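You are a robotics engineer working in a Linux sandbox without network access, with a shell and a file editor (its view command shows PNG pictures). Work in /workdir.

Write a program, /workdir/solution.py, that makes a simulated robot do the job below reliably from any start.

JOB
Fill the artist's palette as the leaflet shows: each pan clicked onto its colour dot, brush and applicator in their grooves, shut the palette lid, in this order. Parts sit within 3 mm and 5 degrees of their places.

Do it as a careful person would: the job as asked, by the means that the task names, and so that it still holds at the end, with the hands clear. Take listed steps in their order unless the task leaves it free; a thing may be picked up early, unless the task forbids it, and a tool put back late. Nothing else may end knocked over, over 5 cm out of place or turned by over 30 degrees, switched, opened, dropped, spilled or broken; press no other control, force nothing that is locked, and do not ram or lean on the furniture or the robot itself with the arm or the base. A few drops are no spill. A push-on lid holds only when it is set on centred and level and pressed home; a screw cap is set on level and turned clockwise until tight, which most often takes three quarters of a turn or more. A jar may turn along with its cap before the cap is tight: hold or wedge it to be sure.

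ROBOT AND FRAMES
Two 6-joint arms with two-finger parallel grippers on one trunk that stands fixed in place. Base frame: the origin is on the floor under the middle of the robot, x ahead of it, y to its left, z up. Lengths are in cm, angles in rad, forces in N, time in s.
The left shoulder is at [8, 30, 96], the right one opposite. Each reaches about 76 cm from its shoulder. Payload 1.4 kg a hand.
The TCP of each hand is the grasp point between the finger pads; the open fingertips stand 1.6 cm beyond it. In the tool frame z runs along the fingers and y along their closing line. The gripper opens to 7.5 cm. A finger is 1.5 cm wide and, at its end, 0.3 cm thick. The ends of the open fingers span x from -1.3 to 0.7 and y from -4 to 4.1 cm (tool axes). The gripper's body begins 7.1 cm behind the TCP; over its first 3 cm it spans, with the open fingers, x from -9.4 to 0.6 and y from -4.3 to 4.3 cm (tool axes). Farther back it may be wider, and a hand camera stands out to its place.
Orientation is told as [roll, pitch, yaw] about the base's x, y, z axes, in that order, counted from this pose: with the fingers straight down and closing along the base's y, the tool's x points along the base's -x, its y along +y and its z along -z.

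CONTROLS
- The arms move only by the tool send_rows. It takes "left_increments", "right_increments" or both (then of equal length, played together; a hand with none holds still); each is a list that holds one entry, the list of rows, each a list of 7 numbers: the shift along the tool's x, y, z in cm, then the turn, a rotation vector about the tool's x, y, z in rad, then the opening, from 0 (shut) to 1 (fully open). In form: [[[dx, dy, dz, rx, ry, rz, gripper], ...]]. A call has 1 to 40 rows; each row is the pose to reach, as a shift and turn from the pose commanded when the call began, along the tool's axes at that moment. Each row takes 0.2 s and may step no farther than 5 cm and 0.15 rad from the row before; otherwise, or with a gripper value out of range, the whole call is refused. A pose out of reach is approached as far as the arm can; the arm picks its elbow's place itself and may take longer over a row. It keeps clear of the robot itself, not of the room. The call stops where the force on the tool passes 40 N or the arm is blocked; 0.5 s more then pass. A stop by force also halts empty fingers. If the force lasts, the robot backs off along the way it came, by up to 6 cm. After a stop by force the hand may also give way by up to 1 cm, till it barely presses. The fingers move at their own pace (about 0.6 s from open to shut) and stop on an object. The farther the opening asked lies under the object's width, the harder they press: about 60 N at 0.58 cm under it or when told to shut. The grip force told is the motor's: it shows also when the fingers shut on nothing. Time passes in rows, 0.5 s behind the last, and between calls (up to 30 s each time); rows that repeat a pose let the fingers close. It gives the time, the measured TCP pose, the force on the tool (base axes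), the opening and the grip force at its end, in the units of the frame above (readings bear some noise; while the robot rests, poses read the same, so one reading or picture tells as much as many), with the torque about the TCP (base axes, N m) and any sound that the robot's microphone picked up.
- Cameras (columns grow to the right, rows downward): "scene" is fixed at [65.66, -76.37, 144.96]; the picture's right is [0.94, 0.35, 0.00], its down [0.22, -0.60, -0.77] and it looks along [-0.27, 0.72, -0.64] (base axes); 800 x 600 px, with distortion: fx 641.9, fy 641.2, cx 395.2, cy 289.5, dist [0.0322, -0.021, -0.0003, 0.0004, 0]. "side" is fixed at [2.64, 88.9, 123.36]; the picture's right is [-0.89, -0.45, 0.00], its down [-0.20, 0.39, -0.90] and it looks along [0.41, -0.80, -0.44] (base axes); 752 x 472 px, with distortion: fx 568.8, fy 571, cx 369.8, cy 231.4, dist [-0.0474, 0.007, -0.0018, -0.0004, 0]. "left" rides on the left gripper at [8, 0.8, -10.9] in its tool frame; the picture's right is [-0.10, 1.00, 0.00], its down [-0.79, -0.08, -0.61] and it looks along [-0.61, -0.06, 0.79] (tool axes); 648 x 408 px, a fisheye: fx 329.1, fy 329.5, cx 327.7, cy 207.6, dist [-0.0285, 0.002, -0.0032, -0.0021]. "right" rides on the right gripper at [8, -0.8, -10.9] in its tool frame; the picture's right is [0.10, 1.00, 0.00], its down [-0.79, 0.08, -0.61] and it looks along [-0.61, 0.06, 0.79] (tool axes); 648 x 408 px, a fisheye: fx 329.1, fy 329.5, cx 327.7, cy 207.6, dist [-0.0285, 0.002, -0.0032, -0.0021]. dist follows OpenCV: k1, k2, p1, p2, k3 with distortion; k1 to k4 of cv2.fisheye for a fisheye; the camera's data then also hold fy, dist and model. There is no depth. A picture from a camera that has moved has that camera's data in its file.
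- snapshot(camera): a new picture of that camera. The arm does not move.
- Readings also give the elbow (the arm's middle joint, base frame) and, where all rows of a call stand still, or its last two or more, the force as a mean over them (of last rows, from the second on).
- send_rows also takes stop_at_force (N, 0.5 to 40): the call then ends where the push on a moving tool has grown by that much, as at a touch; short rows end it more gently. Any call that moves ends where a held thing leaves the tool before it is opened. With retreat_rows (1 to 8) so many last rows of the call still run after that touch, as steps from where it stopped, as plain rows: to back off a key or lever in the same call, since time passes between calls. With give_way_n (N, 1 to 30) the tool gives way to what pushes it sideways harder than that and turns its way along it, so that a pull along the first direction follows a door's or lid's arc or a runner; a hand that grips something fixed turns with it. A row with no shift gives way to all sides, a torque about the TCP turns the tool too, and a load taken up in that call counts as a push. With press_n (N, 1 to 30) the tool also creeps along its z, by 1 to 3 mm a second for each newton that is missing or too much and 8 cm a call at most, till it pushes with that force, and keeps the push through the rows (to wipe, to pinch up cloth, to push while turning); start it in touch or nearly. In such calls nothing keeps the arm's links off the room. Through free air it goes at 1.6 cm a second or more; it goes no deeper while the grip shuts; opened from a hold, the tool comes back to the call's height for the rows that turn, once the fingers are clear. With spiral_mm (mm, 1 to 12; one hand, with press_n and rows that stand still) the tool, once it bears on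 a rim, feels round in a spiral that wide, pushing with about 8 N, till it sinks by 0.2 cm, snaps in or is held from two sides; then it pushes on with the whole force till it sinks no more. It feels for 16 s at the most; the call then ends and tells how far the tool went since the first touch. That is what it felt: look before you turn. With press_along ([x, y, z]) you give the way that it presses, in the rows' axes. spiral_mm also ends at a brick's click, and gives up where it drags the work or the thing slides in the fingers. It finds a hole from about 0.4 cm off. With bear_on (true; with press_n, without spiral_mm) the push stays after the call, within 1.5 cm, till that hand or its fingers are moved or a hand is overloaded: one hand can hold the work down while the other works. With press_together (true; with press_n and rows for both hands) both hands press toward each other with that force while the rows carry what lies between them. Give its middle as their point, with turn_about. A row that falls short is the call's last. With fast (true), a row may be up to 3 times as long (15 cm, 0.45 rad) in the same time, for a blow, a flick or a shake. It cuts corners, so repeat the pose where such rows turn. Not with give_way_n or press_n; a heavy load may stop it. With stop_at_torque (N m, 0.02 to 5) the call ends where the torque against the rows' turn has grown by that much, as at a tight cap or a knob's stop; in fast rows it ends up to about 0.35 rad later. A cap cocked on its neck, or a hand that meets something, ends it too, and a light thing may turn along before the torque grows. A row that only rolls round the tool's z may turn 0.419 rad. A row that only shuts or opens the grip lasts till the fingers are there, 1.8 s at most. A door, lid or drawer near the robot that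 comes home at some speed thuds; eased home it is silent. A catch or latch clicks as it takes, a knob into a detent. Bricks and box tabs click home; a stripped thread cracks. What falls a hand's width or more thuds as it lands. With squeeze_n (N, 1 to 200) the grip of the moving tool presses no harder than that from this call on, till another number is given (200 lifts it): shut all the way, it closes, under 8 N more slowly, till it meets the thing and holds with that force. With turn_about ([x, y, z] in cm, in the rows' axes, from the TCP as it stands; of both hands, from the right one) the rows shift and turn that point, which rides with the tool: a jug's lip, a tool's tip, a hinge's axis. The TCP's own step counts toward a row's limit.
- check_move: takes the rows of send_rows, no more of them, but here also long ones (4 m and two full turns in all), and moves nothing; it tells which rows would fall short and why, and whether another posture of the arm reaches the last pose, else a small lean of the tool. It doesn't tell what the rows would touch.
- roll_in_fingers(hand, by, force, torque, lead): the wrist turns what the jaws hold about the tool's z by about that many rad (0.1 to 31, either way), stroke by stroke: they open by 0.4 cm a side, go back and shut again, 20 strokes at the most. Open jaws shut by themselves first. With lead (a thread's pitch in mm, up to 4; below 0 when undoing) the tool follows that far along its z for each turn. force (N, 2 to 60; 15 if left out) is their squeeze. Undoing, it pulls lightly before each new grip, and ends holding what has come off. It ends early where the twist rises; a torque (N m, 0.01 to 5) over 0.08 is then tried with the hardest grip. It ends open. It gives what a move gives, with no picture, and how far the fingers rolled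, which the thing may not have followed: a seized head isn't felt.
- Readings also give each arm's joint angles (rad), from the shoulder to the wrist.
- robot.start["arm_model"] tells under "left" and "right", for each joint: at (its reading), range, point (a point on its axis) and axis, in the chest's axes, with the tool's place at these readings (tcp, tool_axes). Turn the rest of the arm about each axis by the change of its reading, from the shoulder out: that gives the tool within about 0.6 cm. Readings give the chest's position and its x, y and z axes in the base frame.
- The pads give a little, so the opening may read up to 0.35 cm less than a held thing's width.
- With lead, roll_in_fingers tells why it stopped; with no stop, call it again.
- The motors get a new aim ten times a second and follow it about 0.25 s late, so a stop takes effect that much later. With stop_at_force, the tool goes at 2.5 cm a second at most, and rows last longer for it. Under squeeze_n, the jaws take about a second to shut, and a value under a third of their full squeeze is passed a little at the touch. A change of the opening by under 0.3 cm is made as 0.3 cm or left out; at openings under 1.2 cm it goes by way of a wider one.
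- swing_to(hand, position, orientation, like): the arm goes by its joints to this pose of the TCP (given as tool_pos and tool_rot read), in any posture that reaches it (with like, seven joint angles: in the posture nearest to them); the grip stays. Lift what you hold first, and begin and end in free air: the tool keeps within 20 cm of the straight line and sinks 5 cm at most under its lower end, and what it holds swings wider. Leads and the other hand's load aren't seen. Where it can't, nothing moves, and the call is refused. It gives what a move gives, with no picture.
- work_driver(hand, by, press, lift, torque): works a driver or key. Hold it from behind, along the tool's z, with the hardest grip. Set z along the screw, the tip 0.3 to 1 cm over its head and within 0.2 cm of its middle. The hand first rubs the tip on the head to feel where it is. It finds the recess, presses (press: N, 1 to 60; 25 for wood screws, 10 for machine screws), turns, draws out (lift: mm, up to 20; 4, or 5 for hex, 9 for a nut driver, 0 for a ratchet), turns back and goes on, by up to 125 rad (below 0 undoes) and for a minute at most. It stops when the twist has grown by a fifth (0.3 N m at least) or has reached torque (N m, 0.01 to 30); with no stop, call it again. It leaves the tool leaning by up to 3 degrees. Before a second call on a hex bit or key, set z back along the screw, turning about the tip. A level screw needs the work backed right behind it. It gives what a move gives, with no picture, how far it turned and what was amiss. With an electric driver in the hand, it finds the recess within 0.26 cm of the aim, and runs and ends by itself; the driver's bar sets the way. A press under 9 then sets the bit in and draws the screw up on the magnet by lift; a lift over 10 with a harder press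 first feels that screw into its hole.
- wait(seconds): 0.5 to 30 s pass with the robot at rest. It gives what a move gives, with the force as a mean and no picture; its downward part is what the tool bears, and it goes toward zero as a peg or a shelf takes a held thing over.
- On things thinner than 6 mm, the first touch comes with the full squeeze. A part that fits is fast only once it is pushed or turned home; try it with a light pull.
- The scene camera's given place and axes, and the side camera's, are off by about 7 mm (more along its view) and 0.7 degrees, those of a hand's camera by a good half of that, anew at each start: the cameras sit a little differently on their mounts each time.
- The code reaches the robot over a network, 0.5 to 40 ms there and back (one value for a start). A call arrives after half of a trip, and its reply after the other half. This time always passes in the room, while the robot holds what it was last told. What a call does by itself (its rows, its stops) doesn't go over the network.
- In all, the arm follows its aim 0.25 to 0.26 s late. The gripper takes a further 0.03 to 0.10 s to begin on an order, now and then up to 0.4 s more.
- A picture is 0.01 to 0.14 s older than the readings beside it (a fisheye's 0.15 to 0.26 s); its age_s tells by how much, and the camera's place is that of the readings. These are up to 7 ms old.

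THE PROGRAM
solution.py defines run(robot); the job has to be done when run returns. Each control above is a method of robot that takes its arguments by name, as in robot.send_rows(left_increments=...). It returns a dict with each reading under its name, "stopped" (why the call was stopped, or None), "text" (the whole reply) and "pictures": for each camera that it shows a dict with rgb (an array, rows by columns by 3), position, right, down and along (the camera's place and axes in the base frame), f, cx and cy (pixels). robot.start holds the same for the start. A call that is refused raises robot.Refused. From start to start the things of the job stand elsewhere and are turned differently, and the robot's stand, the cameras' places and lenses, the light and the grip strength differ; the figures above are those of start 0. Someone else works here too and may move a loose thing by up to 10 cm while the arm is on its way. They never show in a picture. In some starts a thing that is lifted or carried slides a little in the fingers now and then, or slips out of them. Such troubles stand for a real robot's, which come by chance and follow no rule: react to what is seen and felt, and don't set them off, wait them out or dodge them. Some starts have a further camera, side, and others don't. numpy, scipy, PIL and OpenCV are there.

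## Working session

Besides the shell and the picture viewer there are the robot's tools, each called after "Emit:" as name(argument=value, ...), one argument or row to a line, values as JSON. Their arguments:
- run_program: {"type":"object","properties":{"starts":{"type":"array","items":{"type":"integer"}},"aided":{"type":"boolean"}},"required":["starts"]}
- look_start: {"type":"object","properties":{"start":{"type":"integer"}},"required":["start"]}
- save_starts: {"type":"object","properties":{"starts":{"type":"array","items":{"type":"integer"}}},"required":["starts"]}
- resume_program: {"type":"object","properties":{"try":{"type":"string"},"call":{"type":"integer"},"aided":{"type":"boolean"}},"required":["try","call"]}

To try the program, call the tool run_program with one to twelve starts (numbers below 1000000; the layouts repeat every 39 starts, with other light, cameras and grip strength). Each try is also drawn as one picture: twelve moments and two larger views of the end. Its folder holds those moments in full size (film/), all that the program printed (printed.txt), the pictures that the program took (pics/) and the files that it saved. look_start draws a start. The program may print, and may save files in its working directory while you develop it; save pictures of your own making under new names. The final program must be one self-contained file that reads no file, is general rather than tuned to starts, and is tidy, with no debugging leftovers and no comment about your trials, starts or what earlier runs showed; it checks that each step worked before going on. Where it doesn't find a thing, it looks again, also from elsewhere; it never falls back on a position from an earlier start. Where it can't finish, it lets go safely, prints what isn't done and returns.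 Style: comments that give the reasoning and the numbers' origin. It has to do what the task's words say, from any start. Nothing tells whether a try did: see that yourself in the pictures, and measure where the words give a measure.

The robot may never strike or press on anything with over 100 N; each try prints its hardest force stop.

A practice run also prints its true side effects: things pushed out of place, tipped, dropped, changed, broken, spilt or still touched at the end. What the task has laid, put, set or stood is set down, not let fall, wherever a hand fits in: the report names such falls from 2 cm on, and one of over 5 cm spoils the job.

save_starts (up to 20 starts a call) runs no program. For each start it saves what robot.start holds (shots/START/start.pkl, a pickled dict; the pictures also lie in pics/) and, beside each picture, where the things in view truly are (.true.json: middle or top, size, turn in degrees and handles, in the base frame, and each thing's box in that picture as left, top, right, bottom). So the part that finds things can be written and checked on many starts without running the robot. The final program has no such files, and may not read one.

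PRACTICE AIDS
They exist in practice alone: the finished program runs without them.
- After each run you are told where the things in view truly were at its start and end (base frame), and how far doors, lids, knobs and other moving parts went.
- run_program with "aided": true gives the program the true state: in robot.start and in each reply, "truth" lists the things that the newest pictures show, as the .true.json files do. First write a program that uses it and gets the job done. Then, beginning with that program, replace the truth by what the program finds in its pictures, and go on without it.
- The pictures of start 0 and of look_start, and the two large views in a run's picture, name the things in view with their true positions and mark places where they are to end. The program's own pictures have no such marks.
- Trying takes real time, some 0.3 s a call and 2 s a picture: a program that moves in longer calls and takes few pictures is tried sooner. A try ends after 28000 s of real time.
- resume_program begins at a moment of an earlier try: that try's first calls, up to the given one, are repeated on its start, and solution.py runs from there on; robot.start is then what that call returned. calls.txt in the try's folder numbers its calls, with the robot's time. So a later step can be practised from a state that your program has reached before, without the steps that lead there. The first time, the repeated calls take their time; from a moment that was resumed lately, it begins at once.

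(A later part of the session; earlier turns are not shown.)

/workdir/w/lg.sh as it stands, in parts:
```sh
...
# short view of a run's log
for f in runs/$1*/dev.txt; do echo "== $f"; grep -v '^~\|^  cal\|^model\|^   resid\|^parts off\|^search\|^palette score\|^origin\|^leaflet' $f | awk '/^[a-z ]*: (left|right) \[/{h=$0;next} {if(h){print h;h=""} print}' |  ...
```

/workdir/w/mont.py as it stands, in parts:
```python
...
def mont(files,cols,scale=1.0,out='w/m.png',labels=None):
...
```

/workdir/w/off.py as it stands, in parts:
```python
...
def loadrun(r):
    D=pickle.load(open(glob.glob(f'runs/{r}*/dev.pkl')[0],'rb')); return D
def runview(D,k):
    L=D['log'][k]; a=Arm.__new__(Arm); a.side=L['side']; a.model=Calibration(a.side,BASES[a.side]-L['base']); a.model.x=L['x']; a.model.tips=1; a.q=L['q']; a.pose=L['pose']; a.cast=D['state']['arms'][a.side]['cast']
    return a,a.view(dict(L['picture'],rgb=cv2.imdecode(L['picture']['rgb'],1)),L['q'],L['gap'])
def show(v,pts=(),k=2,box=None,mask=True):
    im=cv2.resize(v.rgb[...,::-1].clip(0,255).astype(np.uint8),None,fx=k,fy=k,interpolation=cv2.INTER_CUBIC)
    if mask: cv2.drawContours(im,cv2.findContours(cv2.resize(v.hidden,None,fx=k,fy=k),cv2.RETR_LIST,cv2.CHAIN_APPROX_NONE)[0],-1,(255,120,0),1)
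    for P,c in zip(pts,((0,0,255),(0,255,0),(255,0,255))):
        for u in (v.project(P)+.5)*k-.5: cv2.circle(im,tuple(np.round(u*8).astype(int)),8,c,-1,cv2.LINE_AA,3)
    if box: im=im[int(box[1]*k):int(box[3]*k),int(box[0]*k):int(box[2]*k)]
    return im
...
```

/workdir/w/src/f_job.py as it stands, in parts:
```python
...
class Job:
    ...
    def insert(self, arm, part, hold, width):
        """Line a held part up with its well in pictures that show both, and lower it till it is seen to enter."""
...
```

Emit:
run_program(
  starts=[260,302,221,300],
  aided=true,
)

```text
start 260: the program ran to its end; ended at 1955 s after 759 calls; force stops 0; side effects: none; picture: runs/039_start260/film.png
truly, at the start (base frame, cm): palette brush middle [44.3, 50.3, 74.6], turned -35.0 degrees; shadow applicator middle [59.7, 22.4, 74.5], turned 165.0 degrees; cream eye shadow pan middle [32.6, 13.8, 74.5], turned 127.0 degrees; beige eye shadow pan middle [50.5, -14.8, 74.5], turned -124.0 degrees; orange eye shadow pan middle [39.9, 29.3, 74.5], turned 63.0 degrees; brown eye shadow pan middle [49.2, -24.7, 74.5], turned -49.0 degrees; pink eye shadow pan middle [70.0, -35.5, 74.5], turned -75.0 degrees; red eye shadow pan middle [37.5, 36.3, 74.5], turned -97.0 degrees; purple eye shadow pan middle [74.2, -7.9, 74.5], turned 8.0 degrees; black eye shadow pan middle [49.1, 26.6, 74.5], turned 127.0 degrees; yellow eye shadow pan middle [72.5, 0.4, 74.5], turned -139.0 degrees; green eye shadow pan middle [53.5, 34.9, 74.5], turned 155.0 degrees; teal eye shadow pan middle [67.7, -18.1, 74.5], turned 102.0 degrees; blue eye shadow pan middle [53.5, 42.8, 74.5], turned 88.0 degrees; pink blusher pan middle [36.3, -5.8, 74.5], turned 122.0 degrees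; orange blusher pan middle [57.8, -29.5, 74.5], turned -116.0 degrees
truly, at the end (base frame, cm): palette brush middle [44.3, 50.3, 74.6], turned -35.0 degrees; shadow applicator middle [59.7, 22.4, 74.5], turned 165.0 degrees; cream eye shadow pan middle [32.6, 13.8, 74.5], turned 127.0 degrees; beige eye shadow pan middle [50.5, -14.8, 74.5], turned -124.0 degrees; orange eye shadow pan middle [39.9, 29.3, 74.5], turned 63.0 degrees; brown eye shadow pan middle [49.2, -24.7, 74.5], turned -49.0 degrees; pink eye shadow pan middle [70.0, -35.5, 74.5], turned -75.0 degrees; red eye shadow pan middle [37.5, 36.3, 74.5], turned -97.0 degrees; purple eye shadow pan middle [73.1, -8.9, 75.3], turned -49.0 degrees; black eye shadow pan middle [49.1, 26.6, 74.5], turned 127.0 degrees; yellow eye shadow pan middle [49.2, 14.8, 75.5], turned -67.0 degrees; green eye shadow pan middle [53.5, 34.9, 74.5], turned 155.0 degrees; teal eye shadow pan middle [67.3, -18.5, 74.5], turned 103.0 degrees; blue eye shadow pan middle [53.5, 42.8, 74.5], turned 88.0 degrees; pink blusher pan middle [36.3, -5.8, 74.5], turned 122.0 degrees; orange blusher pan middle [57.8, -29.5, 74.5], turned -116.0 degrees
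purple pan: it is nowhere to be seen
purple pan: it is nowhere to be seen
purple pan: it is nowhere to be seen
purple pan: it is nowhere to be seen
purple pan: it is nowhere to be seen
purple pan: it is nowhere to be seen
HARD [('purple pan', False), ('yellow pan', True)]
lid: no camera shows the lid's clasp
shut True

start 302: the program ran to its end; ended at 904 s after 343 calls; force stops 0; side effects: none; picture: runs/039_start302/film.png
truly, at the start (base frame, cm): palette brush middle [56.9, 34.4, 74.6], turned -69.0 degrees; shadow applicator middle [55.0, 48.8, 74.5], turned 174.0 degrees; cream eye shadow pan middle [49.9, 21.0, 74.5], turned -145.0 degrees; beige eye shadow pan middle [38.9, -29.7, 74.5], turned 24.0 degrees; orange eye shadow pan middle [63.7, 26.3, 74.5], turned -154.0 degrees; brown eye shadow pan middle [54.0, -23.7, 74.5], turned 74.0 degrees; pink eye shadow pan middle [33.4, 5.5, 74.5], turned 159.0 degrees; red eye shadow pan middle [38.0, 22.1, 74.5], turned -92.0 degrees; purple eye shadow pan middle [47.9, -19.6, 74.5], turned 104.0 degrees; black eye shadow pan middle [46.5, 34.8, 74.5], turned -149.0 degrees; yellow eye shadow pan middle [42.0, -17.5, 74.5], turned -93.0 degrees; green eye shadow pan middle [34.8, 33.4, 74.5], turned 104.0 degrees; teal eye shadow pan middle [40.3, -23.6, 74.5], turned 6.0 degrees; blue eye shadow pan middle [45.2, 29.1, 74.5], turned -51.0 degrees; pink blusher pan middle [74.3, -11.2, 74.5], turned -160.0 degrees; orange blusher pan middle [73.5, -18.1, 74.5], turned 40.0 degrees
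truly, at the end (base frame, cm): palette brush middle [56.9, 34.4, 74.6], turned -69.0 degrees; shadow applicator middle [55.0, 48.8, 74.5], turned 174.0 degrees; cream eye shadow pan middle [49.9, 21.0, 74.5], turned -145.0 degrees; beige eye shadow pan middle [38.9, -29.7, 74.5], turned 24.0 degrees; orange eye shadow pan middle [63.7, 26.3, 74.5], turned -154.0 degrees; brown eye shadow pan middle [54.0, -23.7, 74.5], turned 74.0 degrees; pink eye shadow pan middle [33.4, 5.5, 74.5], turned 159.0 degrees; red eye shadow pan middle [38.0, 22.1, 74.5], turned -92.0 degrees; purple eye shadow pan middle [47.9, -19.6, 74.5], turned 104.0 degrees; black eye shadow pan middle [46.5, 34.8, 74.5], turned -149.0 degrees; yellow eye shadow pan middle [42.0, -17.5, 74.5], turned -93.0 degrees; green eye shadow pan middle [34.8, 33.4, 74.5], turned 104.0 degrees; teal eye shadow pan middle [40.3, -23.6, 74.5], turned 6.0 degrees; blue eye shadow pan middle [45.2, 29.1, 74.5], turned -51.0 degrees; pink blusher pan middle [57.5, -3.7, 75.4], turned 90.0 degrees; orange blusher pan middle [53.3, -3.7, 75.5], turned -90.0 degrees
HARD [('pink blusher', True), ('orange blusher', True)]
shut True

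start 221: the program ran to its end; ended at 1842 s after 693 calls; force stops 0; side effects: none; picture: runs/039_start221/film.png
truly, at the start (base frame, cm): palette brush middle [44.3, 50.3, 74.6], turned -35.0 degrees; shadow applicator middle [59.7, 22.4, 74.5], turned 165.0 degrees; cream eye shadow pan middle [32.6, 13.8, 74.5], turned 127.0 degrees; beige eye shadow pan middle [50.5, -14.8, 74.5], turned -124.0 degrees; orange eye shadow pan middle [39.9, 29.3, 74.5], turned 63.0 degrees; brown eye shadow pan middle [49.2, -24.7, 74.5], turned -49.0 degrees; pink eye shadow pan middle [70.0, -35.5, 74.5], turned -75.0 degrees; red eye shadow pan middle [37.5, 36.3, 74.5], turned -97.0 degrees; purple eye shadow pan middle [74.2, -7.9, 74.5], turned 8.0 degrees; black eye shadow pan middle [49.1, 26.6, 74.5], turned 127.0 degrees; yellow eye shadow pan middle [72.5, 0.4, 74.5], turned -139.0 degrees; green eye shadow pan middle [53.5, 34.9, 74.5], turned 155.0 degrees; teal eye shadow pan middle [67.7, -18.1, 74.5], turned 102.0 degrees; blue eye shadow pan middle [53.5, 42.8, 74.5], turned 88.0 degrees; pink blusher pan middle [36.3, -5.8, 74.5], turned 122.0 degrees; orange blusher pan middle [57.8, -29.5, 74.5], turned -116.0 degrees
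truly, at the end (base frame, cm): palette brush middle [44.3, 50.3, 74.6], turned -35.0 degrees; shadow applicator middle [59.7, 22.4, 74.5], turned 165.0 degrees; cream eye shadow pan middle [33.1, 4.7, 74.5], turned 124.0 degrees; beige eye shadow pan middle [50.5, -14.8, 74.5], turned -124.0 degrees; orange eye shadow pan middle [39.9, 29.3, 74.5], turned 63.0 degrees; brown eye shadow pan middle [49.2, -24.7, 74.5], turned -49.0 degrees; pink eye shadow pan middle [70.0, -35.5, 74.5], turned -75.0 degrees; red eye shadow pan middle [37.5, 36.3, 74.5], turned -97.0 degrees; purple eye shadow pan middle [73.0, -8.9, 75.3], turned -52.0 degrees; black eye shadow pan middle [49.1, 26.6, 74.5], turned 127.0 degrees; yellow eye shadow pan middle [49.2, 14.8, 75.5], turned 67.0 degrees; green eye shadow pan middle [53.5, 34.9, 74.5], turned 155.0 degrees; teal eye shadow pan middle [67.0, -18.5, 74.5], turned 100.0 degrees; blue eye shadow pan middle [53.5, 42.8, 74.5], turned 88.0 degrees; pink blusher pan middle [36.3, -5.8, 74.5], turned 122.0 degrees; orange blusher pan middle [57.8, -29.5, 74.5], turned -116.0 degrees
purple pan: it is nowhere to be seen
purple pan: it is nowhere to be seen
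purple pan: it is nowhere to be seen
purple pan: it is nowhere to be seen
purple pan: it is nowhere to be seen
purple pan: it is nowhere to be seen
HARD [('purple pan', False), ('yellow pan', True)]
shut True

start 300: the program ran to its end; ended at 511 s after 184 calls; force stops 0; side effects: none; picture: runs/039_start300/film.png
truly, at the start (base frame, cm): palette brush middle [46.7, 50.9, 74.6], turned -144.0 degrees; shadow applicator middle [52.9, 39.6, 74.5], turned 170.0 degrees; cream eye shadow pan middle [37.1, 50.9, 74.5], turned -74.0 degrees; beige eye shadow pan middle [52.8, -15.5, 74.5], turned -82.0 degrees; orange eye shadow pan middle [55.8, 52.2, 74.5], turned -35.0 degrees; brown eye shadow pan middle [29.6, 3.5, 74.5], turned -43.0 degrees; pink eye shadow pan middle [39.3, -21.3, 74.5], turned 168.0 degrees; red eye shadow pan middle [44.8, 61.4, 74.5], turned -36.0 degrees; purple eye shadow pan middle [68.3, 8.9, 74.5], turned -105.0 degrees; black eye shadow pan middle [36.3, 41.6, 74.5], turned -31.0 degrees; yellow eye shadow pan middle [37.1, -5.1, 74.5], turned 168.0 degrees; green eye shadow pan middle [35.4, 35.2, 74.5], turned 40.0 degrees; teal eye shadow pan middle [31.5, 18.5, 74.5], turned -74.0 degrees; blue eye shadow pan middle [54.7, 33.2, 74.5], turned -83.0 degrees; pink blusher pan middle [48.2, -5.5, 74.5], turned 125.0 degrees; orange blusher pan middle [60.4, -12.0, 74.5], turned -143.0 degrees
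truly, at the end (base frame, cm): palette brush middle [46.7, 50.9, 74.6], turned -144.0 degrees; shadow applicator middle [52.9, 39.6, 74.5], turned 170.0 degrees; cream eye shadow pan middle [37.1, 50.9, 74.5], turned -74.0 degrees; beige eye shadow pan middle [52.8, -15.5, 74.5], turned -82.0 degrees; orange eye shadow pan middle [55.8, 52.2, 74.5], turned -35.0 degrees; brown eye shadow pan middle [29.6, 3.5, 74.5], turned -43.0 degrees; pink eye shadow pan middle [39.3, -21.3, 74.5], turned 168.0 degrees; red eye shadow pan middle [44.8, 61.4, 74.5], turned -36.0 degrees; purple eye shadow pan middle [48.3, 16.3, 75.5], turned -74.0 degrees; black eye shadow pan middle [36.3, 41.6, 74.5], turned -31.0 degrees; yellow eye shadow pan middle [37.1, -5.1, 74.5], turned 168.0 degrees; green eye shadow pan middle [35.4, 35.2, 74.5], turned 40.0 degrees; teal eye shadow pan middle [31.5, 18.5, 74.5], turned -74.0 degrees; blue eye shadow pan middle [54.7, 33.2, 74.5], turned -83.0 degrees; pink blusher pan middle [48.2, -5.5, 74.5], turned 125.0 degrees; orange blusher pan middle [60.4, -12.0, 74.5], turned -143.0 degrees
HARD [('purple pan', True)]
shut True
```

```bash
cd /workdir && for n in 260 221 302 300; do echo "=== $n"; grep 'model [lr]' runs/039_start$n/dev.txt | cut -c1-90; grep -A16 ' drags ' runs/039_start$n/dev.txt | grep -v 'palette share\|~  held\|~  bear\|~  push\|~HEARD\|~  rele\|~parts\|parts off: $\|^search\|^--\|rival' | sed 's/real=[0-9]*//; s/the commanded pose.*//; s/ lag .*//' | cut -c1-150 ; done
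```

```text
=== 260
model left off [0.13 0.76 0.16 0.07 0.94 2.57] base [ 5.09 -0.08 -0.04] lean [-0.06 -1.38]
model right off [-0.55  0.01  0.75  1.14 -1.5  -0.59] base [ 0.69 -0.2   0.04] lean [ 0.05
purple pan: right drags [ 21.34 -22.94  -0.03   0.48   0.97   1.51] by [-4.11 -5.66] lid 130
~  settle err [-0.04 -0.05 -0.04 -0.13]
~  picture 22 t=224 
  seen [vs truth [-0.    0.02  0.05] tilt 0]
~  settle err [ 0.2  -0.05  0.89 -0.14]
~  settle err [0.12 0.21 0.44 0.08]
~  settle err [ 0.03 -0.2  -0.08  0.06]
~  settle err [-0.08  0.08  0.04  0.1 ]
~  picture 23 t=248 
  dragged, tip off [-0.37  0.31 -0.97]
~  picture 24 t=258 
~  settle err [ 0.1   0.06 -0.58 -0.13]
yellow pan: right drags [ 19.64 -14.79  -0.01   0.48   1.     1.47] by [-2.16 -6.66] lid 14
~  settle err [ 0.64  0.3   1.06 -0.6 ]
~  picture 140 t=1596 
parts off: yellow pan [vs truth [-0.36 -0.12  0.05] tilt 0]
  seen [vs truth [-0.36 -0.12  0.05] tilt 0]
~  settle err [-0.43  0.03 -0.39  0.59]
~  settle err [-0.14 -0.06 -0.37 -0.02]
~  settle err [-0.18 -0.05 -0.36 -0.06]
~  settle err [ 0.02 -0.   -0.11  0.27]
~  picture 141 t=1619 
  dragged, tip off [-0.52  0.43 -0.96]
~  picture 142 t=1629 
~  settle err [-0.03 -0.01 -0.34 -0.42]
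yellow pan: right drags [ 19.37 -13.98   0.13   0.78   1.    -1.05] by [-2.16 -6.66] lid 14
~  settle err [0.03 0.01 0.31 0.21]
~  picture 144 t=1657 
  seen [vs truth [ 0.05 -0.06  0.05] tilt 0]
~  settle err [-0.07  0.07  0.13 -0.16]
~  picture 145 t=1668 
  dragged, tip off [0.   0.71 0.13]
~  picture 146 t=1678 
~  settle err [-0.1  -0.02 -0.46  0.01]
~  picture 147 t=1692 
=== 221
model left off [ 0.07  0.63 -0.02  0.21  0.97  2.7 ] base [ 0.13 -0.06 -0.1 ] lean [-0.01 
model right off [-0.61 -0.01  0.7   1.06 -1.5  -0.59] base [ 0.69 -0.16  0.07] lean [ 0.07
purple pan: right drags [ 21.36 -22.9   -0.03   0.48   0.97   1.51] by [-4.11 -5.66] lid 130
~  settle err [ 0.11 -0.04  0.18 -0.42]
~  picture 22 t=208 
  seen [vs truth [0.03 0.08 0.05] tilt 0]
~  settle err [0.05 0.03 0.53 0.17]
~  settle err [ 0.01 -0.07 -0.03 -0.14]
~  picture 23 t=222 
  dragged, tip off [-0.38  0.55 -0.96]
~  picture 24 t=233 
~  settle err [-0.02  0.1  -0.49  0.07]
~  picture 25 t=247 
yellow pan: right drags [ 19.27 -13.96   0.11   0.77   0.97  -1.09] by [-2.16 -6.66] lid 14
~  settle err [0.14 0.01 0.62 0.02]
~  picture 141 t=1562 
  seen [vs truth [-0.06 -0.01  0.05] tilt 0]
~  settle err [-0.1  -0.07 -0.25 -0.03]
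~  picture 142 t=1576 
  dragged, tip off [-0.51  0.3  -1.04]
~  picture 143 t=1587 
~  settle err [-0.02  0.06 -0.58 -0.07]
~  picture 144 t=1601 
yellow pan: right drags [ 19.27 -13.45   0.05   0.85   0.96  -1.27] by [-2.16 -6.66] lid 14
~  settle err [-0.02 -0.02  0.1  -0.31]
~  picture 145 t=1611 
  seen [vs truth [ 0.06 -0.01  0.05] tilt 0]
~  settle err [0.3  0.06 0.98 0.  ]
~  settle err [-0.    0.02 -0.12 -0.12]
~  picture 146 t=1627 
  dragged, tip off [-0.24  0.88  0.04]
~  picture 147 t=1637 
~  settle err [-0.15 -0.04 -0.6   0.06]
~  picture 148 t=1649 
=== 302
model left off [-0.88  0.66  0.22  1.59 -2.91  0.31] base [ 0.47 -0.4  -0.24] lean [-0.04 
model right off [-0.43  0.4   0.73 -2.96 -1.4  -2.79] base [-1.06 -0.06  0.08] lean [-0.01
pink blusher: right drags [ 21.03 -25.4   -0.02   0.31   0.88   1.71] by [-1.76 -2.43] lid 130
~  settle err [ 0.08 -0.    0.39 -0.22]
~  picture 20 t=193 
  seen [vs truth [-0.23 -0.08  0.05] a0.5 tilt 0]
~  settle err [-0.21 -0.02 -0.25 -0.18]
~  settle err [-0.06 -0.08 -0.18  0.1 ]
~  picture 21 t=211 
  dragged, tip off [ 0.19  0.48 -0.11]
~  picture 22 t=217 
~  settle err [-0.01  0.07 -0.28  0.26]
~  picture 23 t=234 
pink blusher: right drags [ 21.12 -25.36  -0.03   0.31   0.93   1.64] by [-4.  0.] lid 130
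~  settle err [ 0.07  0.11  0.36 -0.39]
~  picture 24 t=242 
  seen [vs truth [-0.19 -0.03  0.05] a0.5 tilt 0]
~  settle err [ 0.25 -0.    0.98  0.32]
~  settle err [-0.    0.06 -0.01 -0.1 ]
~  picture 25 t=259 
  dragged, tip off [-0.13 -0.19 -0.82]
~  picture 26 t=267 
~  settle err [ 0.11  0.   -0.57 -0.24]
~  picture 27 t=278 
pink blusher: right drags [ 20.85 -25.5   -0.03   0.28   0.88   1.67] by [-1.76 -2.43] lid 130
~  settle err [ 0.    0.04  0.26 -0.07]
~  picture 28 t=292 
  seen [vs truth [0.05 0.   0.05] a0.3 tilt 0]
~  settle err [-0.05 -0.05  0.16 -0.02]
~  picture 29 t=307 
  dragged, tip off [ 0.13  0.48 -0.04]
~  picture 30 t=314 
~  settle err [ 0.11  0.02 -0.12 -0.3 ]
~  picture 31 t=327 
pink blusher: right drags [ 20.87 -25.53   0.03   0.28   0.82   1.93] by [-1.76 -2.43] lid 130
~  settle err [ 0.12 -0.03  0.03  0.34]
~  picture 32 t=344 
  seen [vs truth [0.   0.04 0.05] a0.5 tilt 0]
~  settle err [-0.06  0.06  0.22 -0.04]
~  picture 33 t=359 
  dragged, tip off [ 0.29  0.34 -0.04]
~  picture 34 t=366 
~  settle err [ 0.41  0.03  0.07 -0.06]
~  picture 35 t=378 
pink blusher: right drags [ 20.92 -25.44  -0.03   0.36   0.92   1.64] by [-1.76 -2.43] lid 130
~  settle err [-0.13 -0.11 -0.61 -0.13]
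~  picture 36 t=393 
  seen [vs truth [-0.07  0.02  0.05] a0.3 tilt 0]
~  settle err [0.18 0.02 0.82 0.17]
~  settle err [-0.08  0.11 -0.14 -0.2 ]
~  picture 37 t=409 
  dragged, tip off [ 0.09  0.52 -0.05]
~  picture 38 t=416 
~  settle err [-0.05 -0.05 -0.58 -0.15]
~  picture 39 t=428 
pink blusher: right drags [ 21.   -26.45   0.     0.24   0.91   1.39] by [-1.76 -2.43] lid 130
~  settle err [ 0.03  0.03 -0.19  0.15]
~  picture 40 t=439 
  seen [vs truth [ 0.01 -0.06  0.05] a0.3 tilt 0]
~  settle err [ 0.09 -0.03  0.65  0.21]
~  settle err [0.11 0.04 0.24 0.1 ]
~  picture 41 t=455 
  dragged, tip off [ 0.07  0.58 -0.08]
~  picture 42 t=462 
~  settle err [ 0.02 -0.01 -0.08  0.08]
~  picture 43 t=479 
pink blusher: right drags [ 20.74 -25.62  -0.     0.31   0.88   1.76] by [-1.76 -2.43] lid 130
~  settle err [ 0.14 -0.02 -0.13 -0.25]
~  picture 44 t=494 
  seen [vs truth [-0.12 -0.01  0.05] a0.7 tilt 0]
~  settle err [0.09 0.11 1.09 0.37]
~  settle err [ 0.02 -0.18  0.22 -0.42]
~  settle err [-0.09  0.13  0.05  0.32]
~  picture 45 t=510 
  dragged, tip off [ 0.29  0.52 -0.1 ]
~  picture 46 t=517 
~  settle err [ 0.18  0.08  0.11 -0.31]
~  picture 47 t=535 
pink blusher: right drags [ 20.93 -26.54   0.02   0.21   0.89   1.34] by [-1.76 -2.43] lid 130
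~  settle err [ 0.11  0.07 -0.14  0.01]
~  picture 48 t=544 
  seen [vs truth [-0.08 -0.    0.05] a0.3 tilt 0]
~  settle err [-0.06  0.11 -0.03  0.12]
~  picture 49 t=559 
  dragged, tip off [ 0.1  0.3 -0.1]
~  picture 50 t=566 
~  settle err [ 0.11 -0.08 -0.03 -0.17]
~  picture 51 t=578 
=== 300
model left off [ 0.22  0.47  0.08  2.15  0.94 -0.29] base [ 0.85  0.02 -0.28] lean [ 0.09 
model right off [ 0.16  0.46  1.05 -0.02  0.57  0.18] base [ 0.22 -0.08 -0.  ] lean [ 0.03
```

```bash
cd /workdir && for n in 260 221 302; do echo "=== $n"; grep ' drags \|part off\|tilt .* skew' runs/039_start$n/dev.txt | cut -c1-130; done; python - <<'EOF'
import sys; sys.path.insert(0,'w')
from off import *
D=loadrun('039_start260'); ims=[]
for k in (23,24,141,142,145,146):
    a,v=runview(D,k); ims.append(show(v,k=2,box=(200,150,460,370),mask=False))
mont(ims,3,labels=[23,24,141,142,145,146])
for r,n in (('039_start302','pink blusher pan'),('039_start260','yellow eye shadow pan')):
  last=None
  for k,L in enumerate(loadrun(r)['log']):
    t=L['truth'].get(n)
    if t and t!=last and t[0][0]>62: print(k,t,end='; ')
    last=t
  print()
EOF
```

```text
=== 260
purple pan: right drags [ 21.34 -22.94  -0.03   0.48   0.97   1.51] by [-4.11 -5.66] lid 130
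  part off None
yellow pan: right drags [ 19.64 -14.79  -0.01   0.48   1.     1.47] by [-2.16 -6.66] lid 14
  part off [ 2.64  6.76 -0.    0.  ]
yellow pan: right drags [ 19.37 -13.98   0.13   0.78   1.    -1.05] by [-2.16 -6.66] lid 14
  part off [ 0.25  1.73 -0.    0.  ]
yellow pan: right [ 18. -19.] tilt 51 skew 0.00 to [-18.95  -9.82] t=1692
yellow pan: left [-19. -10.] tilt 0 skew 0.00 to home t=1760
=== 221
purple pan: right drags [ 21.36 -22.9   -0.03   0.48   0.97   1.51] by [-4.11 -5.66] lid 130
  part off None
yellow pan: right drags [ 19.27 -13.96   0.11   0.77   0.97  -1.09] by [-2.16 -6.66] lid 14
  part off [ 2.38  7.12  0.   -0.  ]
yellow pan: right drags [ 19.27 -13.45   0.05   0.85   0.96  -1.27] by [-2.16 -6.66] lid 14
  part off [-0.08  1.8  -0.    0.  ]
yellow pan: right [ 17. -19.] tilt 51 skew 0.00 to [-18.91 -29.84] t=1649
yellow pan: left [-19. -30.] tilt 0 skew 0.00 to home t=1736
=== 302
pink blusher: right drags [ 21.03 -25.4   -0.02   0.31   0.88   1.71] by [-1.76 -2.43] lid 130
  part off [ 2.02  2.58  0.   -0.  ]
pink blusher: right drags [ 21.12 -25.36  -0.03   0.31   0.93   1.64] by [-4.  0.] lid 130
  part off [ 3.91 -0.03  0.    0.01]
pink blusher: right drags [ 20.85 -25.5   -0.03   0.28   0.88   1.67] by [-1.76 -2.43] lid 130
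  part off [1.54 2.41 0.   0.  ]
pink blusher: right drags [ 20.87 -25.53   0.03   0.28   0.82   1.93] by [-1.76 -2.43] lid 130
  part off [ 1.81  2.38  0.   -0.  ]
pink blusher: right drags [ 20.92 -25.44  -0.03   0.36   0.92   1.64] by [-1.76 -2.43] lid 130
  part off [1.65 2.29 0.   0.  ]
pink blusher: right drags [ 21.   -26.45   0.     0.24   0.91   1.39] by [-1.76 -2.43] lid 130
  part off [ 1.64  2.43 -0.    0.01]
pink blusher: right drags [ 20.74 -25.62  -0.     0.31   0.88   1.76] by [-1.76 -2.43] lid 130
  part off [ 1.82  2.4  -0.   -0.01]
pink blusher: right drags [ 20.93 -26.54   0.02   0.21   0.89   1.34] by [-1.76 -2.43] lid 130
  part off [1.69 2.43 0.   0.01]
pink blusher: right [ 19. -27.] tilt 51 skew 0.00 to [  1.   -50.19] t=593
pink blusher: right [  1. -52.] tilt 30 skew 0.00 to home t=673
orange blusher: right [ 19. -33.] tilt 51 skew -0.30 to [-19.   -19.81] t=722
orange blusher: right [-19. -19.] tilt -15 skew 0.00 to home t=754
0 ([74.3, -11.2, 74.5], -160.0, 0); 26 ([74.1, -11.2, 74.5], -160.0, 0); 38 ([74.0, -11.3, 74.5], -160.0, 0); 42 ([73.9, -11.4, 74.5], -160.0, 0); 
0 ([72.5, 0.4, 74.5], -139.0, 0); 141 ([72.6, 0.4, 74.5], -139.0, 0); 142 ([72.5, 0.4, 74.5], -143.0, 0); 146 ([70.7, -4.6, 74.6], -142.0, 0); 147 ([70.7, -4.6, 74.5], -142.0, 0); 
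```

View /workdir/w/m.png

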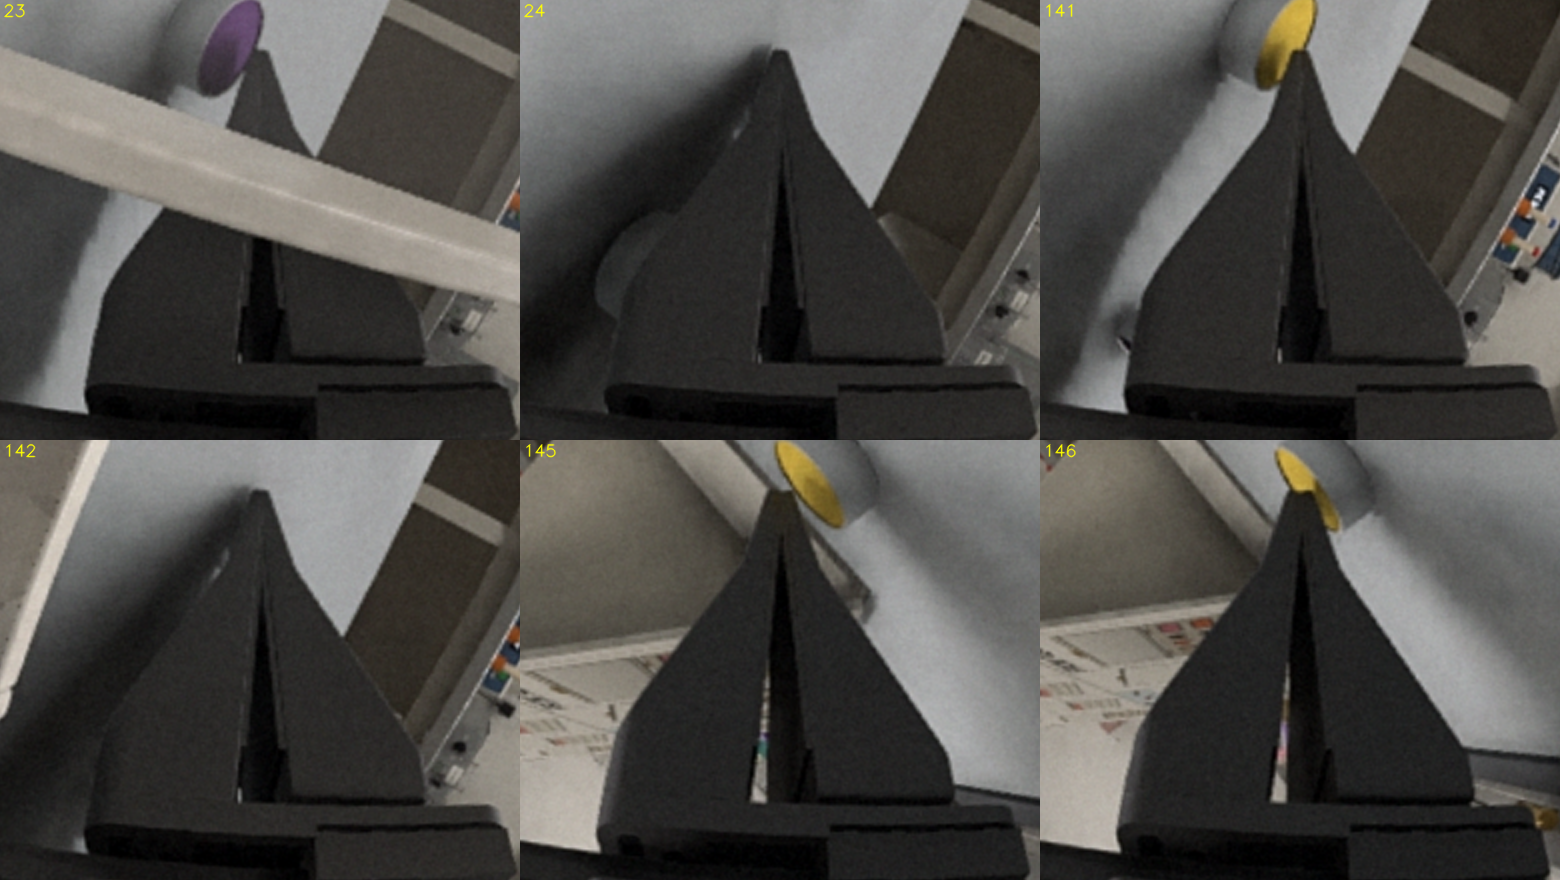

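```bash
cd /workdir; ls w | tr '\n' ' '; echo; wc -l w/src/*.py w/src_043/*.py; diff -r w/src w/src_043 | head -200
```

```text
BB.pkl FX.pkl O.pkl R.npy T.pkl arms.pkl ba.py ba0.pkl blush.pkl build.py c0.png c1.png calA.pkl calA.py calB.py colst.py dead.py devlib.py e0.py e1.py e10.py e2.py e3.py e4.py e5.py e6.py e7.py e8.py e9.py ed.py ed1.py ed2.py ed20.py ed21.py ed22.py ed3.py ed30.py ed31.py ed32.py ed4.py ed40.py ed41.py ed42.py ed43.py ed44.py ed5.py ed6.py ed7.py ed8.py far.py fing.py first.pkl fk0.py geo.py gr.py kin0.py lay.py leaf.txt lg.sh lid2.py lid3.py lidm.py m.png m0.png m1.png mont.py off.py org.py p1.py p10.py p11.py p12.py p13.py p14.py p15.py p16.py p17.py p18.py p19.py p2.py p3.py p4.py p5.py p6.py p7.py p8.py p8_all.txt p8_m15.txt p8_new.txt p8_p15.txt p8_r10.txt p8_r15.txt p8_r23.txt p9.py pal.py palpos.pkl q1.py q10.py q11.py q12.py q13.py q14.py q15.py q16.py q17.py q18.py q19.py q2.py q20.py q21.py q22.py q23.py q24.py q25.py q26.py q27.py q28.py q29.py q3.py q30.py q31.py q32.py q33.py q34.py q35.py q36.py q37.py q38.py q39.py q4.py q40.py q41.py q42.py q43.py q44.py q45.py q46.py q47.py q48.py q49.py q5.py q50.py q51.py q52.py q53.py q54.py q55.py q56.py q6.py q7.py q8.py q9.py r1.py r2.py r3.py rad.pkl rim.py round.pkl src src_013 src_016 src_017 src_019 src_024 src_029 src_036 src_038 src_043 stat.py stk.py sub.py t1.pkl t1.py t10.py t11.py t2.py t3.py t4.py t5.py t6.py t7.py t8.py t9.py v1.py v2.py x1.py x2.py x3.py x4.py x5.py x6.py x7.py x8.py xlib.py 
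   256 w/src/a_core.py
   333 w/src/b_vision.py
   225 w/src/c_detect.py
   264 w/src/d_arm.py
   440 w/src/e_plan.py
   662 w/src/f_job.py
     9 w/src/z_run.py
   256 w/src_043/a_core.py
   333 w/src_043/b_vision.py
   225 w/src_043/c_detect.py
   254 w/src_043/d_arm.py
   450 w/src_043/e_plan.py
   660 w/src_043/f_job.py
     9 w/src_043/z_run.py
  4376 total
diff -r w/src/d_arm.py w/src_043/d_arm.py
37,43d36
< def pressing(q):
<     """By how much the joints, which act as springs, must be told to go on for the fingertips to press down with 1 N."""
<     tcp, axes = forward(q[..., None, :] + 1e-4 * np.eye(7, 6, -1))
<     heights = (tcp + axes @ TIP)[..., 2]
<     return (heights[..., :1] - heights[..., 1:]) / 1e-4 / STIFFNESS
< 
< 
233c226
<         """Press straight down, by 3 N a row, and ease off at the end."""
---
>         """Press straight down, by 3 N a row, and ease off at the end. The joints act as springs."""
235c228,231
<         full, steps = rest + force * pressing(rest), int(np.ceil(force / 3))
---
>         tcp, axes = forward(rest + 1e-4 * np.eye(7, 6, -1))
>         heights = (tcp + axes @ TIP)[:, 2]
>         full = rest - force * (heights[1:] - heights[0]) / 1e-4 / STIFFNESS
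>         steps = int(np.ceil(force / 3))
239,244d234
< 
<     def drag(self, start, end, force):
<         """Go from pose to pose with the fingertips pressing down; the force comes and goes while they rest."""
<         poses = np.array([*[start] * 8, *line(start, end, 0.3), *[end] * 10])
<         share = np.minimum(np.arange(len(poses)), np.arange(len(poses))[::-1]).clip(0, 6) / 6
<         self.move(poses, force * share[:, None] * pressing(self.model.joints(poses)))
diff -r w/src/e_plan.py w/src_043/e_plan.py
8a9
> RAKE_GAP = 0.8      # between the finger and the part as it comes down behind it
320,321c321,322
<     def drag(self, part, margin, partway):
<         """Arm and poses that drag a part, with the shut fingertips on its top, to where it can be gripped.
---
>     def rake(self, part, margin, partway):
>         """Arm and poses that push a part, with the shut fingers, to where it can be gripped.
324c325
<         With partway, a drag that only brings it nearer to the arm or to the palette's side will do.
---
>         With partway, a push that only brings it nearer to the arm or to the palette's side will do.
326,329c327,329
<         starts = touching_poses(part, RANDOM.uniform([-2.1, 0, -2.4], [2.1, 1.25, 2.4], (60000, 3)))
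<         shifts = rot(2, np.arange(20) * np.pi / 10)[:, None, :, 0] * np.arange(11.0)[:, None]    # by direction, length
<         slides = self.slides_free(part, part.place[:3] + shifts)
<         drags = []                      # the best for each arm, direction and length
---
>         starts, ways = raking_poses(part, RANDOM.uniform([-2.1, 0, -2.4], [2.1, 1.25, 2.4], (90000, 3)))
>         lengths = np.arange(7.0)[:, None]
>         pushes = {}                     # the best for each arm, direction and length
331,341c331,343
<             fit = starts[self.clearance(arm, starts, 0, part) > margin][:60]
<             poses = fit[:, None, None] + np.pad(shifts, ((0, 0), (0, 0), (0, 3)))
<             room = np.minimum(*(self.clearance(arm, raised(poses, z), 0, part) for z in (0, 1.5)))
<             room = np.minimum.accumulate(np.where(slides, room, -9), -1)
<             worth = np.where(room > margin, room.clip(0, 1.5) - poses[..., 4], -9)
<             for direction, length in np.argwhere((room[..., 3:] > margin).any(0)) + [0, 3]:
<                 best = poses[worth[:, direction, length].argmax(), direction, [0, length]]
<                 drags.append((arm, self.facing(arm, best), shifts[direction, length]))
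<         for arm, poses, shift in sorted(drags, key=lambda drag: np.linalg.norm(drag[2])):
<             # It must be within reach also if it stays 1.5 cm behind.
<             if all(self.picks(part, part.place + np.r_[shift - behind * unit(shift), 0]) for behind in (1.5, 0)):
---
>             fit = np.flatnonzero(self.clearance(arm, starts, 0) > 0)[:600]
>             poses = starts[fit, None] + lengths * np.pad(ways[fit], ((0, 0), (0, 3)))[:, None]
>             shifts = np.maximum(lengths - RAKE_GAP, 0) * ways[fit, None]
>             low, high = (self.clearance(arm, raised(poses, z), 0, part) for z in (0, 1.2))
>             room = np.minimum.accumulate(np.where((low > 0) & self.slides_free(part, part.place[:3] + shifts),
>                                                   high, -9), 1)
>             worth = room.clip(0, 1) - poses[..., 4]
>             for i, length in sorted(np.argwhere(room[:, 3:] > margin) + [0, 3], key=lambda at: worth[tuple(at)]):
>                 direction = round(np.arctan2(ways[fit[i], 1], ways[fit[i], 0]) / 0.3)
>                 pushes[arm, direction, length] = arm, self.facing(arm, poses[i, :length + 1]), shifts[i, length]
>         for arm, poses, shift in sorted(pushes.values(), key=lambda push: len(push[1])):
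>             # It must be within reach also if it stays 1 cm behind.
>             if all(self.picks(part, part.place + np.r_[shift - behind * unit(shift), 0]) for behind in (1, 0)):
344,345c346,347
<         def gain(drag):
<             arm, _, shift = drag
---
>         def gain(push):
>             arm, _, shift = push
351,352c353,354
<         drag = max(drags, key=gain, default=None)
<         return drag[:2] if partway and drag and gain(drag) > 1.2 else None
---
>         push = max(pushes.values(), key=gain, default=None)
>         return push[:2] if partway and push and gain(push) > 1.2 else None
407,416c409,410
< def touching_poses(part, angles):
<     """Poses, for these hand angles, with the lowest corner of the shut fingertips on the middle of a part's top."""
<     poses = np.pad(angles, ((0, 0), (3, 0)))
<     pieces = finger_pieces(0)[[0, 4]] - TIP
<     tips, backs = (ring.reshape(-1, 3) @ pose_axes(poses).transpose(0, 2, 1) for ring in np.split(pieces, 2, 1))
<     lowest = tips[np.arange(len(poses)), tips[..., 2].argmin(1)]
<     poses[:, :3] = weight_centre(part.kind, part.place) + part.kind.height * UP - lowest
<     # The fingers must rise from there, or they would bear on the part's edge and tip it.
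<     return poses[backs[..., 2].min(1) > lowest[:, 2] + 0.7]
< 
---
> def raking_poses(part, angles):
>     """Poses, for these hand angles, with a flat of the shut fingers behind a part; and the ways they push.
418,419c412,429
< def weight_centre(kind, place):
<     return put(np.array([-1.0 if kind is BRUSH else 0, 0, 0]), place)
---
>     The flats are the two sides and the straight edge, each between two of the fingers' four long edges.
>     """
>     edges = finger_pieces(0)[[[0], [0], [4], [4]], [[1, 5], [2, 6], [2, 6], [1, 5]]] - TIP
>     flats = np.arange(len(angles)) % 3
>     poses = np.pad(angles, ((0, 0), (3, 0)))
>     axes = pose_axes(poses)
>     normals = np.einsum("nij,nj->ni", axes, np.array([[0, 1, 0], [0, -1, 0], [1, 0, 0]])[flats])
>     ways = unit(normals * [1, 1, 0])
>     # The lowest corner passes 3 mm over the table; the flat meets the part just under its top.
>     poses[:, 2] = TABLE_Z + 0.3 - (axes[:, 2] @ edges[:, 0].T).min(1)
>     tips, backs = np.einsum("nij,nekj->knei", axes, edges[np.array([[0, 1], [2, 3], [3, 0]])[flats]])
>     rise = TABLE_Z + part.kind.height - 0.2 - poses[:, 2, None, None] - tips[..., 2:]
>     touch = np.mean(tips + np.clip(rise / (backs - tips)[..., 2:], 0, 1) * (backs - tips), 1)
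>     behind = np.max(-ways @ (put(part.kind.body.outline()[0], part.place) - part.place[:3]).T, 1) + RAKE_GAP
>     poses[:, :2] = (part.place[:3] - behind[:, None] * ways - touch)[:, :2]
>     # A flat that faces up would get under the part, and one within 30 degrees of the table would ride over it.
>     upright = (normals[:, 2] < 0.3) & (normals[:, 2] > -0.87)
>     return poses[upright], ways[upright]
434c444
<     centre = weight_centre(kind, place)
---
>     centre = put(np.array([-1.0 if kind is BRUSH else 0, 0, 0]), place)
diff -r w/src/f_job.py w/src_043/f_job.py
8d7
< DRAG_FORCE = 3
337c336
<             plan = room.drag(part, *push) if push else room.next_leg(part)
---
>             plan = room.rake(part, *push) if push else room.next_leg(part)
342c341
<                 return self.drag(part, *plan) if push else self.carry(part, *plan)
---
>                 return self.rake(part, *plan) if push else self.carry(part, *plan)
393,395c392,394
<     def drag(self, part, arm, poses):
<         """Drag a part along the table. A close look comes first, lest the fingertips land on its edge and tip it."""
<         dev(f"{part.name}: {arm.side} drags {poses[0]} by {(poses[-1] - poses[0])[:2]} lid {np.degrees(self.room.lid):.0f}")  #dev
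---
>     def rake(self, part, arm, poses):
>         """Push a part along the table. A close look comes first, lest the finger land on its rim."""
>         dev(f"{part.name}: {arm.side} rakes {poses[0]} by {(poses[-1] - poses[0])[:2]} lid {np.degrees(self.room.lid):.0f}")  #dev
398c397
<         if part.place is None or np.linalg.norm((part.place - before)[:2]) > 0.5:
---
>         if part.place is None or np.linalg.norm((part.place - before)[:2]) > 0.4:
400,401d398
<         start, end = poses + np.pad((part.place - before)[:2], (0, 4))
<         dev(f"  seen {dev_truth(part, part.place)}")  #dev
404c401
<         arm.settle(raised(start, 0.3), self.room.way(arm, raised(start, 1.5)), tolerance=0.2)
---
>         arm.settle(poses[0], self.room.way(arm, raised(poses[0], 1.5)), rise=1.5, tolerance=0.2)
406,408c403,406
<         part.place = part.place + (end - start)[:4]
<         arm.drag(start, end, DRAG_FORCE)
<         dev(f"  dragged, tip off {(arm.actual() - arm.pose)[:3]}")  #dev
---
>         back = poses[-1] + 0.6 * (poses[0] - poses[1])
>         part.place = part.place + np.r_[poses[-1, :3] - poses[1, :3], 0]
>         arm.move([*line(poses[0], poses[-1], 0.3), poses[-1], poses[-1]])
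>         dev(f"  raked, tip off {(arm.actual() - arm.pose)[:3]}")  #dev
410c408
<         arm.move(line(end, raised(end, 1.5), 0.5))
---
>         arm.move([back, *line(back, raised(back, 1.5), 0.5)])
```

```bash
cd /workdir; cat w/p8.py; cat w/build.py; cat w/lg.sh; cat w/e0.py
```

```text
from off import *
from multiprocessing import Pool
def job(st):
    o,parts,room,arms=world(st); bb=float(os.environ.get("B",0))
    for a in arms: a.model.x[3]=bb/23; a.model.x[6]=bb
    J=Job.__new__(Job); J.room=room; J.arms=arms; J.parts=parts; txt=[]; t0=time.time()
    def carry(part,arm,pick,drop,home):
        if home: part.done=True; tl.append(np.degrees(pick[4])); part.place=part.home; return
        skew=0 if part.kind.body.round else wrap(pick[3]-part.place[3],np.pi/2)
        txt.append(f'relay{np.degrees(pick[4]):.0f}'+('' if part.kind.body.round else f'/{np.degrees(skew):.0f}/{np.linalg.norm((pick-part.place.tolist().__add__([0,0]))[:2]):.1f}'))
        part.place=carried(part.place+[0,0,0,skew],pick,drop)
    def slide(part,arm,poses):
        txt.append(f'[{part.name} {part.place[:2].round()} {arm.side[0]} drag {(poses[-1]-poses[0])[:2].round()} {np.degrees(poses[0,3:]).round()}]'); part.place=part.place+np.r_[(poses[-1]-poses[0])[:3],0]
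    def arrange(r):
        room.lid,room.helper,room.stroke=r.lid,r.helper,r.stroke; txt.append(f'LID{np.degrees(r.lid):.0f}'+(r.helper.side[0] if r.helper else ''))
    J.carry,J.drag,J.arrange_lid=carry,slide,arrange; J.search=lambda *a:0; tl=[]
    for p in parts:
        sb=0
        for steps in range(30):
            if p.place is None or p.done: break
            room.whim=0.7*(sb+steps//8)
            try: J.advance(p)
            except Setback as s:
                sb+=1; txt.append('x')
                if sb==int(os.environ.get('N',4)): txt.append(f'FAIL {p.name} {p.place[:2].round()} {min(np.linalg.norm((p.place[:3]-a.model.stand()[0])[:2]) for a in arms):.1f}'); break
        else: txt.append(f'LOOP {p.name}')
        p.place=p.home; p.done=True
    return f'{st} {time.time()-t0:.0f}s tilt{max(tl):.0f} '+' '.join(txt)
if __name__=='__main__':
    for t in Pool(int(os.environ.get('P',2))).imap(job,[int(a) for a in sys.argv[1:]] or range(39)): print(t,flush=True)
"""build.py dev [extra.py] | final"""
import sys,glob,re
src=''.join(open(f).read().rstrip('\n')+'\n\n\n' for f in sorted(glob.glob('/workdir/w/src/[a-z]_*.py'))).rstrip('\n')+'\n'
if sys.argv[1]=='dev':
    src+='\n\n'+open('/workdir/w/devlib.py').read()+''.join('\n'+open(f).read() for f in sys.argv[2:])+'\n_run = run\ndef run(robot):\n    try: _run(DevRobot(robot))\n    except Exception: dev(traceback.format_exc()); print(traceback.format_exc())\n    finally: dev_save(DEVJOB[0])\n'
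else:
    src=''.join(l for l in src.splitlines(True) if not l.rstrip().endswith('#dev'))
    assert 'dev' not in re.sub(r'deviation','',src)
compile(src,'solution.py','exec'); open('/workdir/solution.py','w').write(src); print(len(src.splitlines()),'lines')
#!/bin/bash
# short view of a run's log
for f in runs/$1*/dev.txt; do echo "== $f"; grep -v '^~\|^  cal\|^model\|^   resid\|^parts off\|^search\|^palette score\|^origin\|^leaflet' $f | awk '/^[a-z ]*: (left|right) \[/{h=$0;next} {if(h){print h;h=""} print}' | sed 's/the commanded pose.*//' | cut -c1-${2:-170} | head -${3:-40}; done
DEV['shots']=False
```

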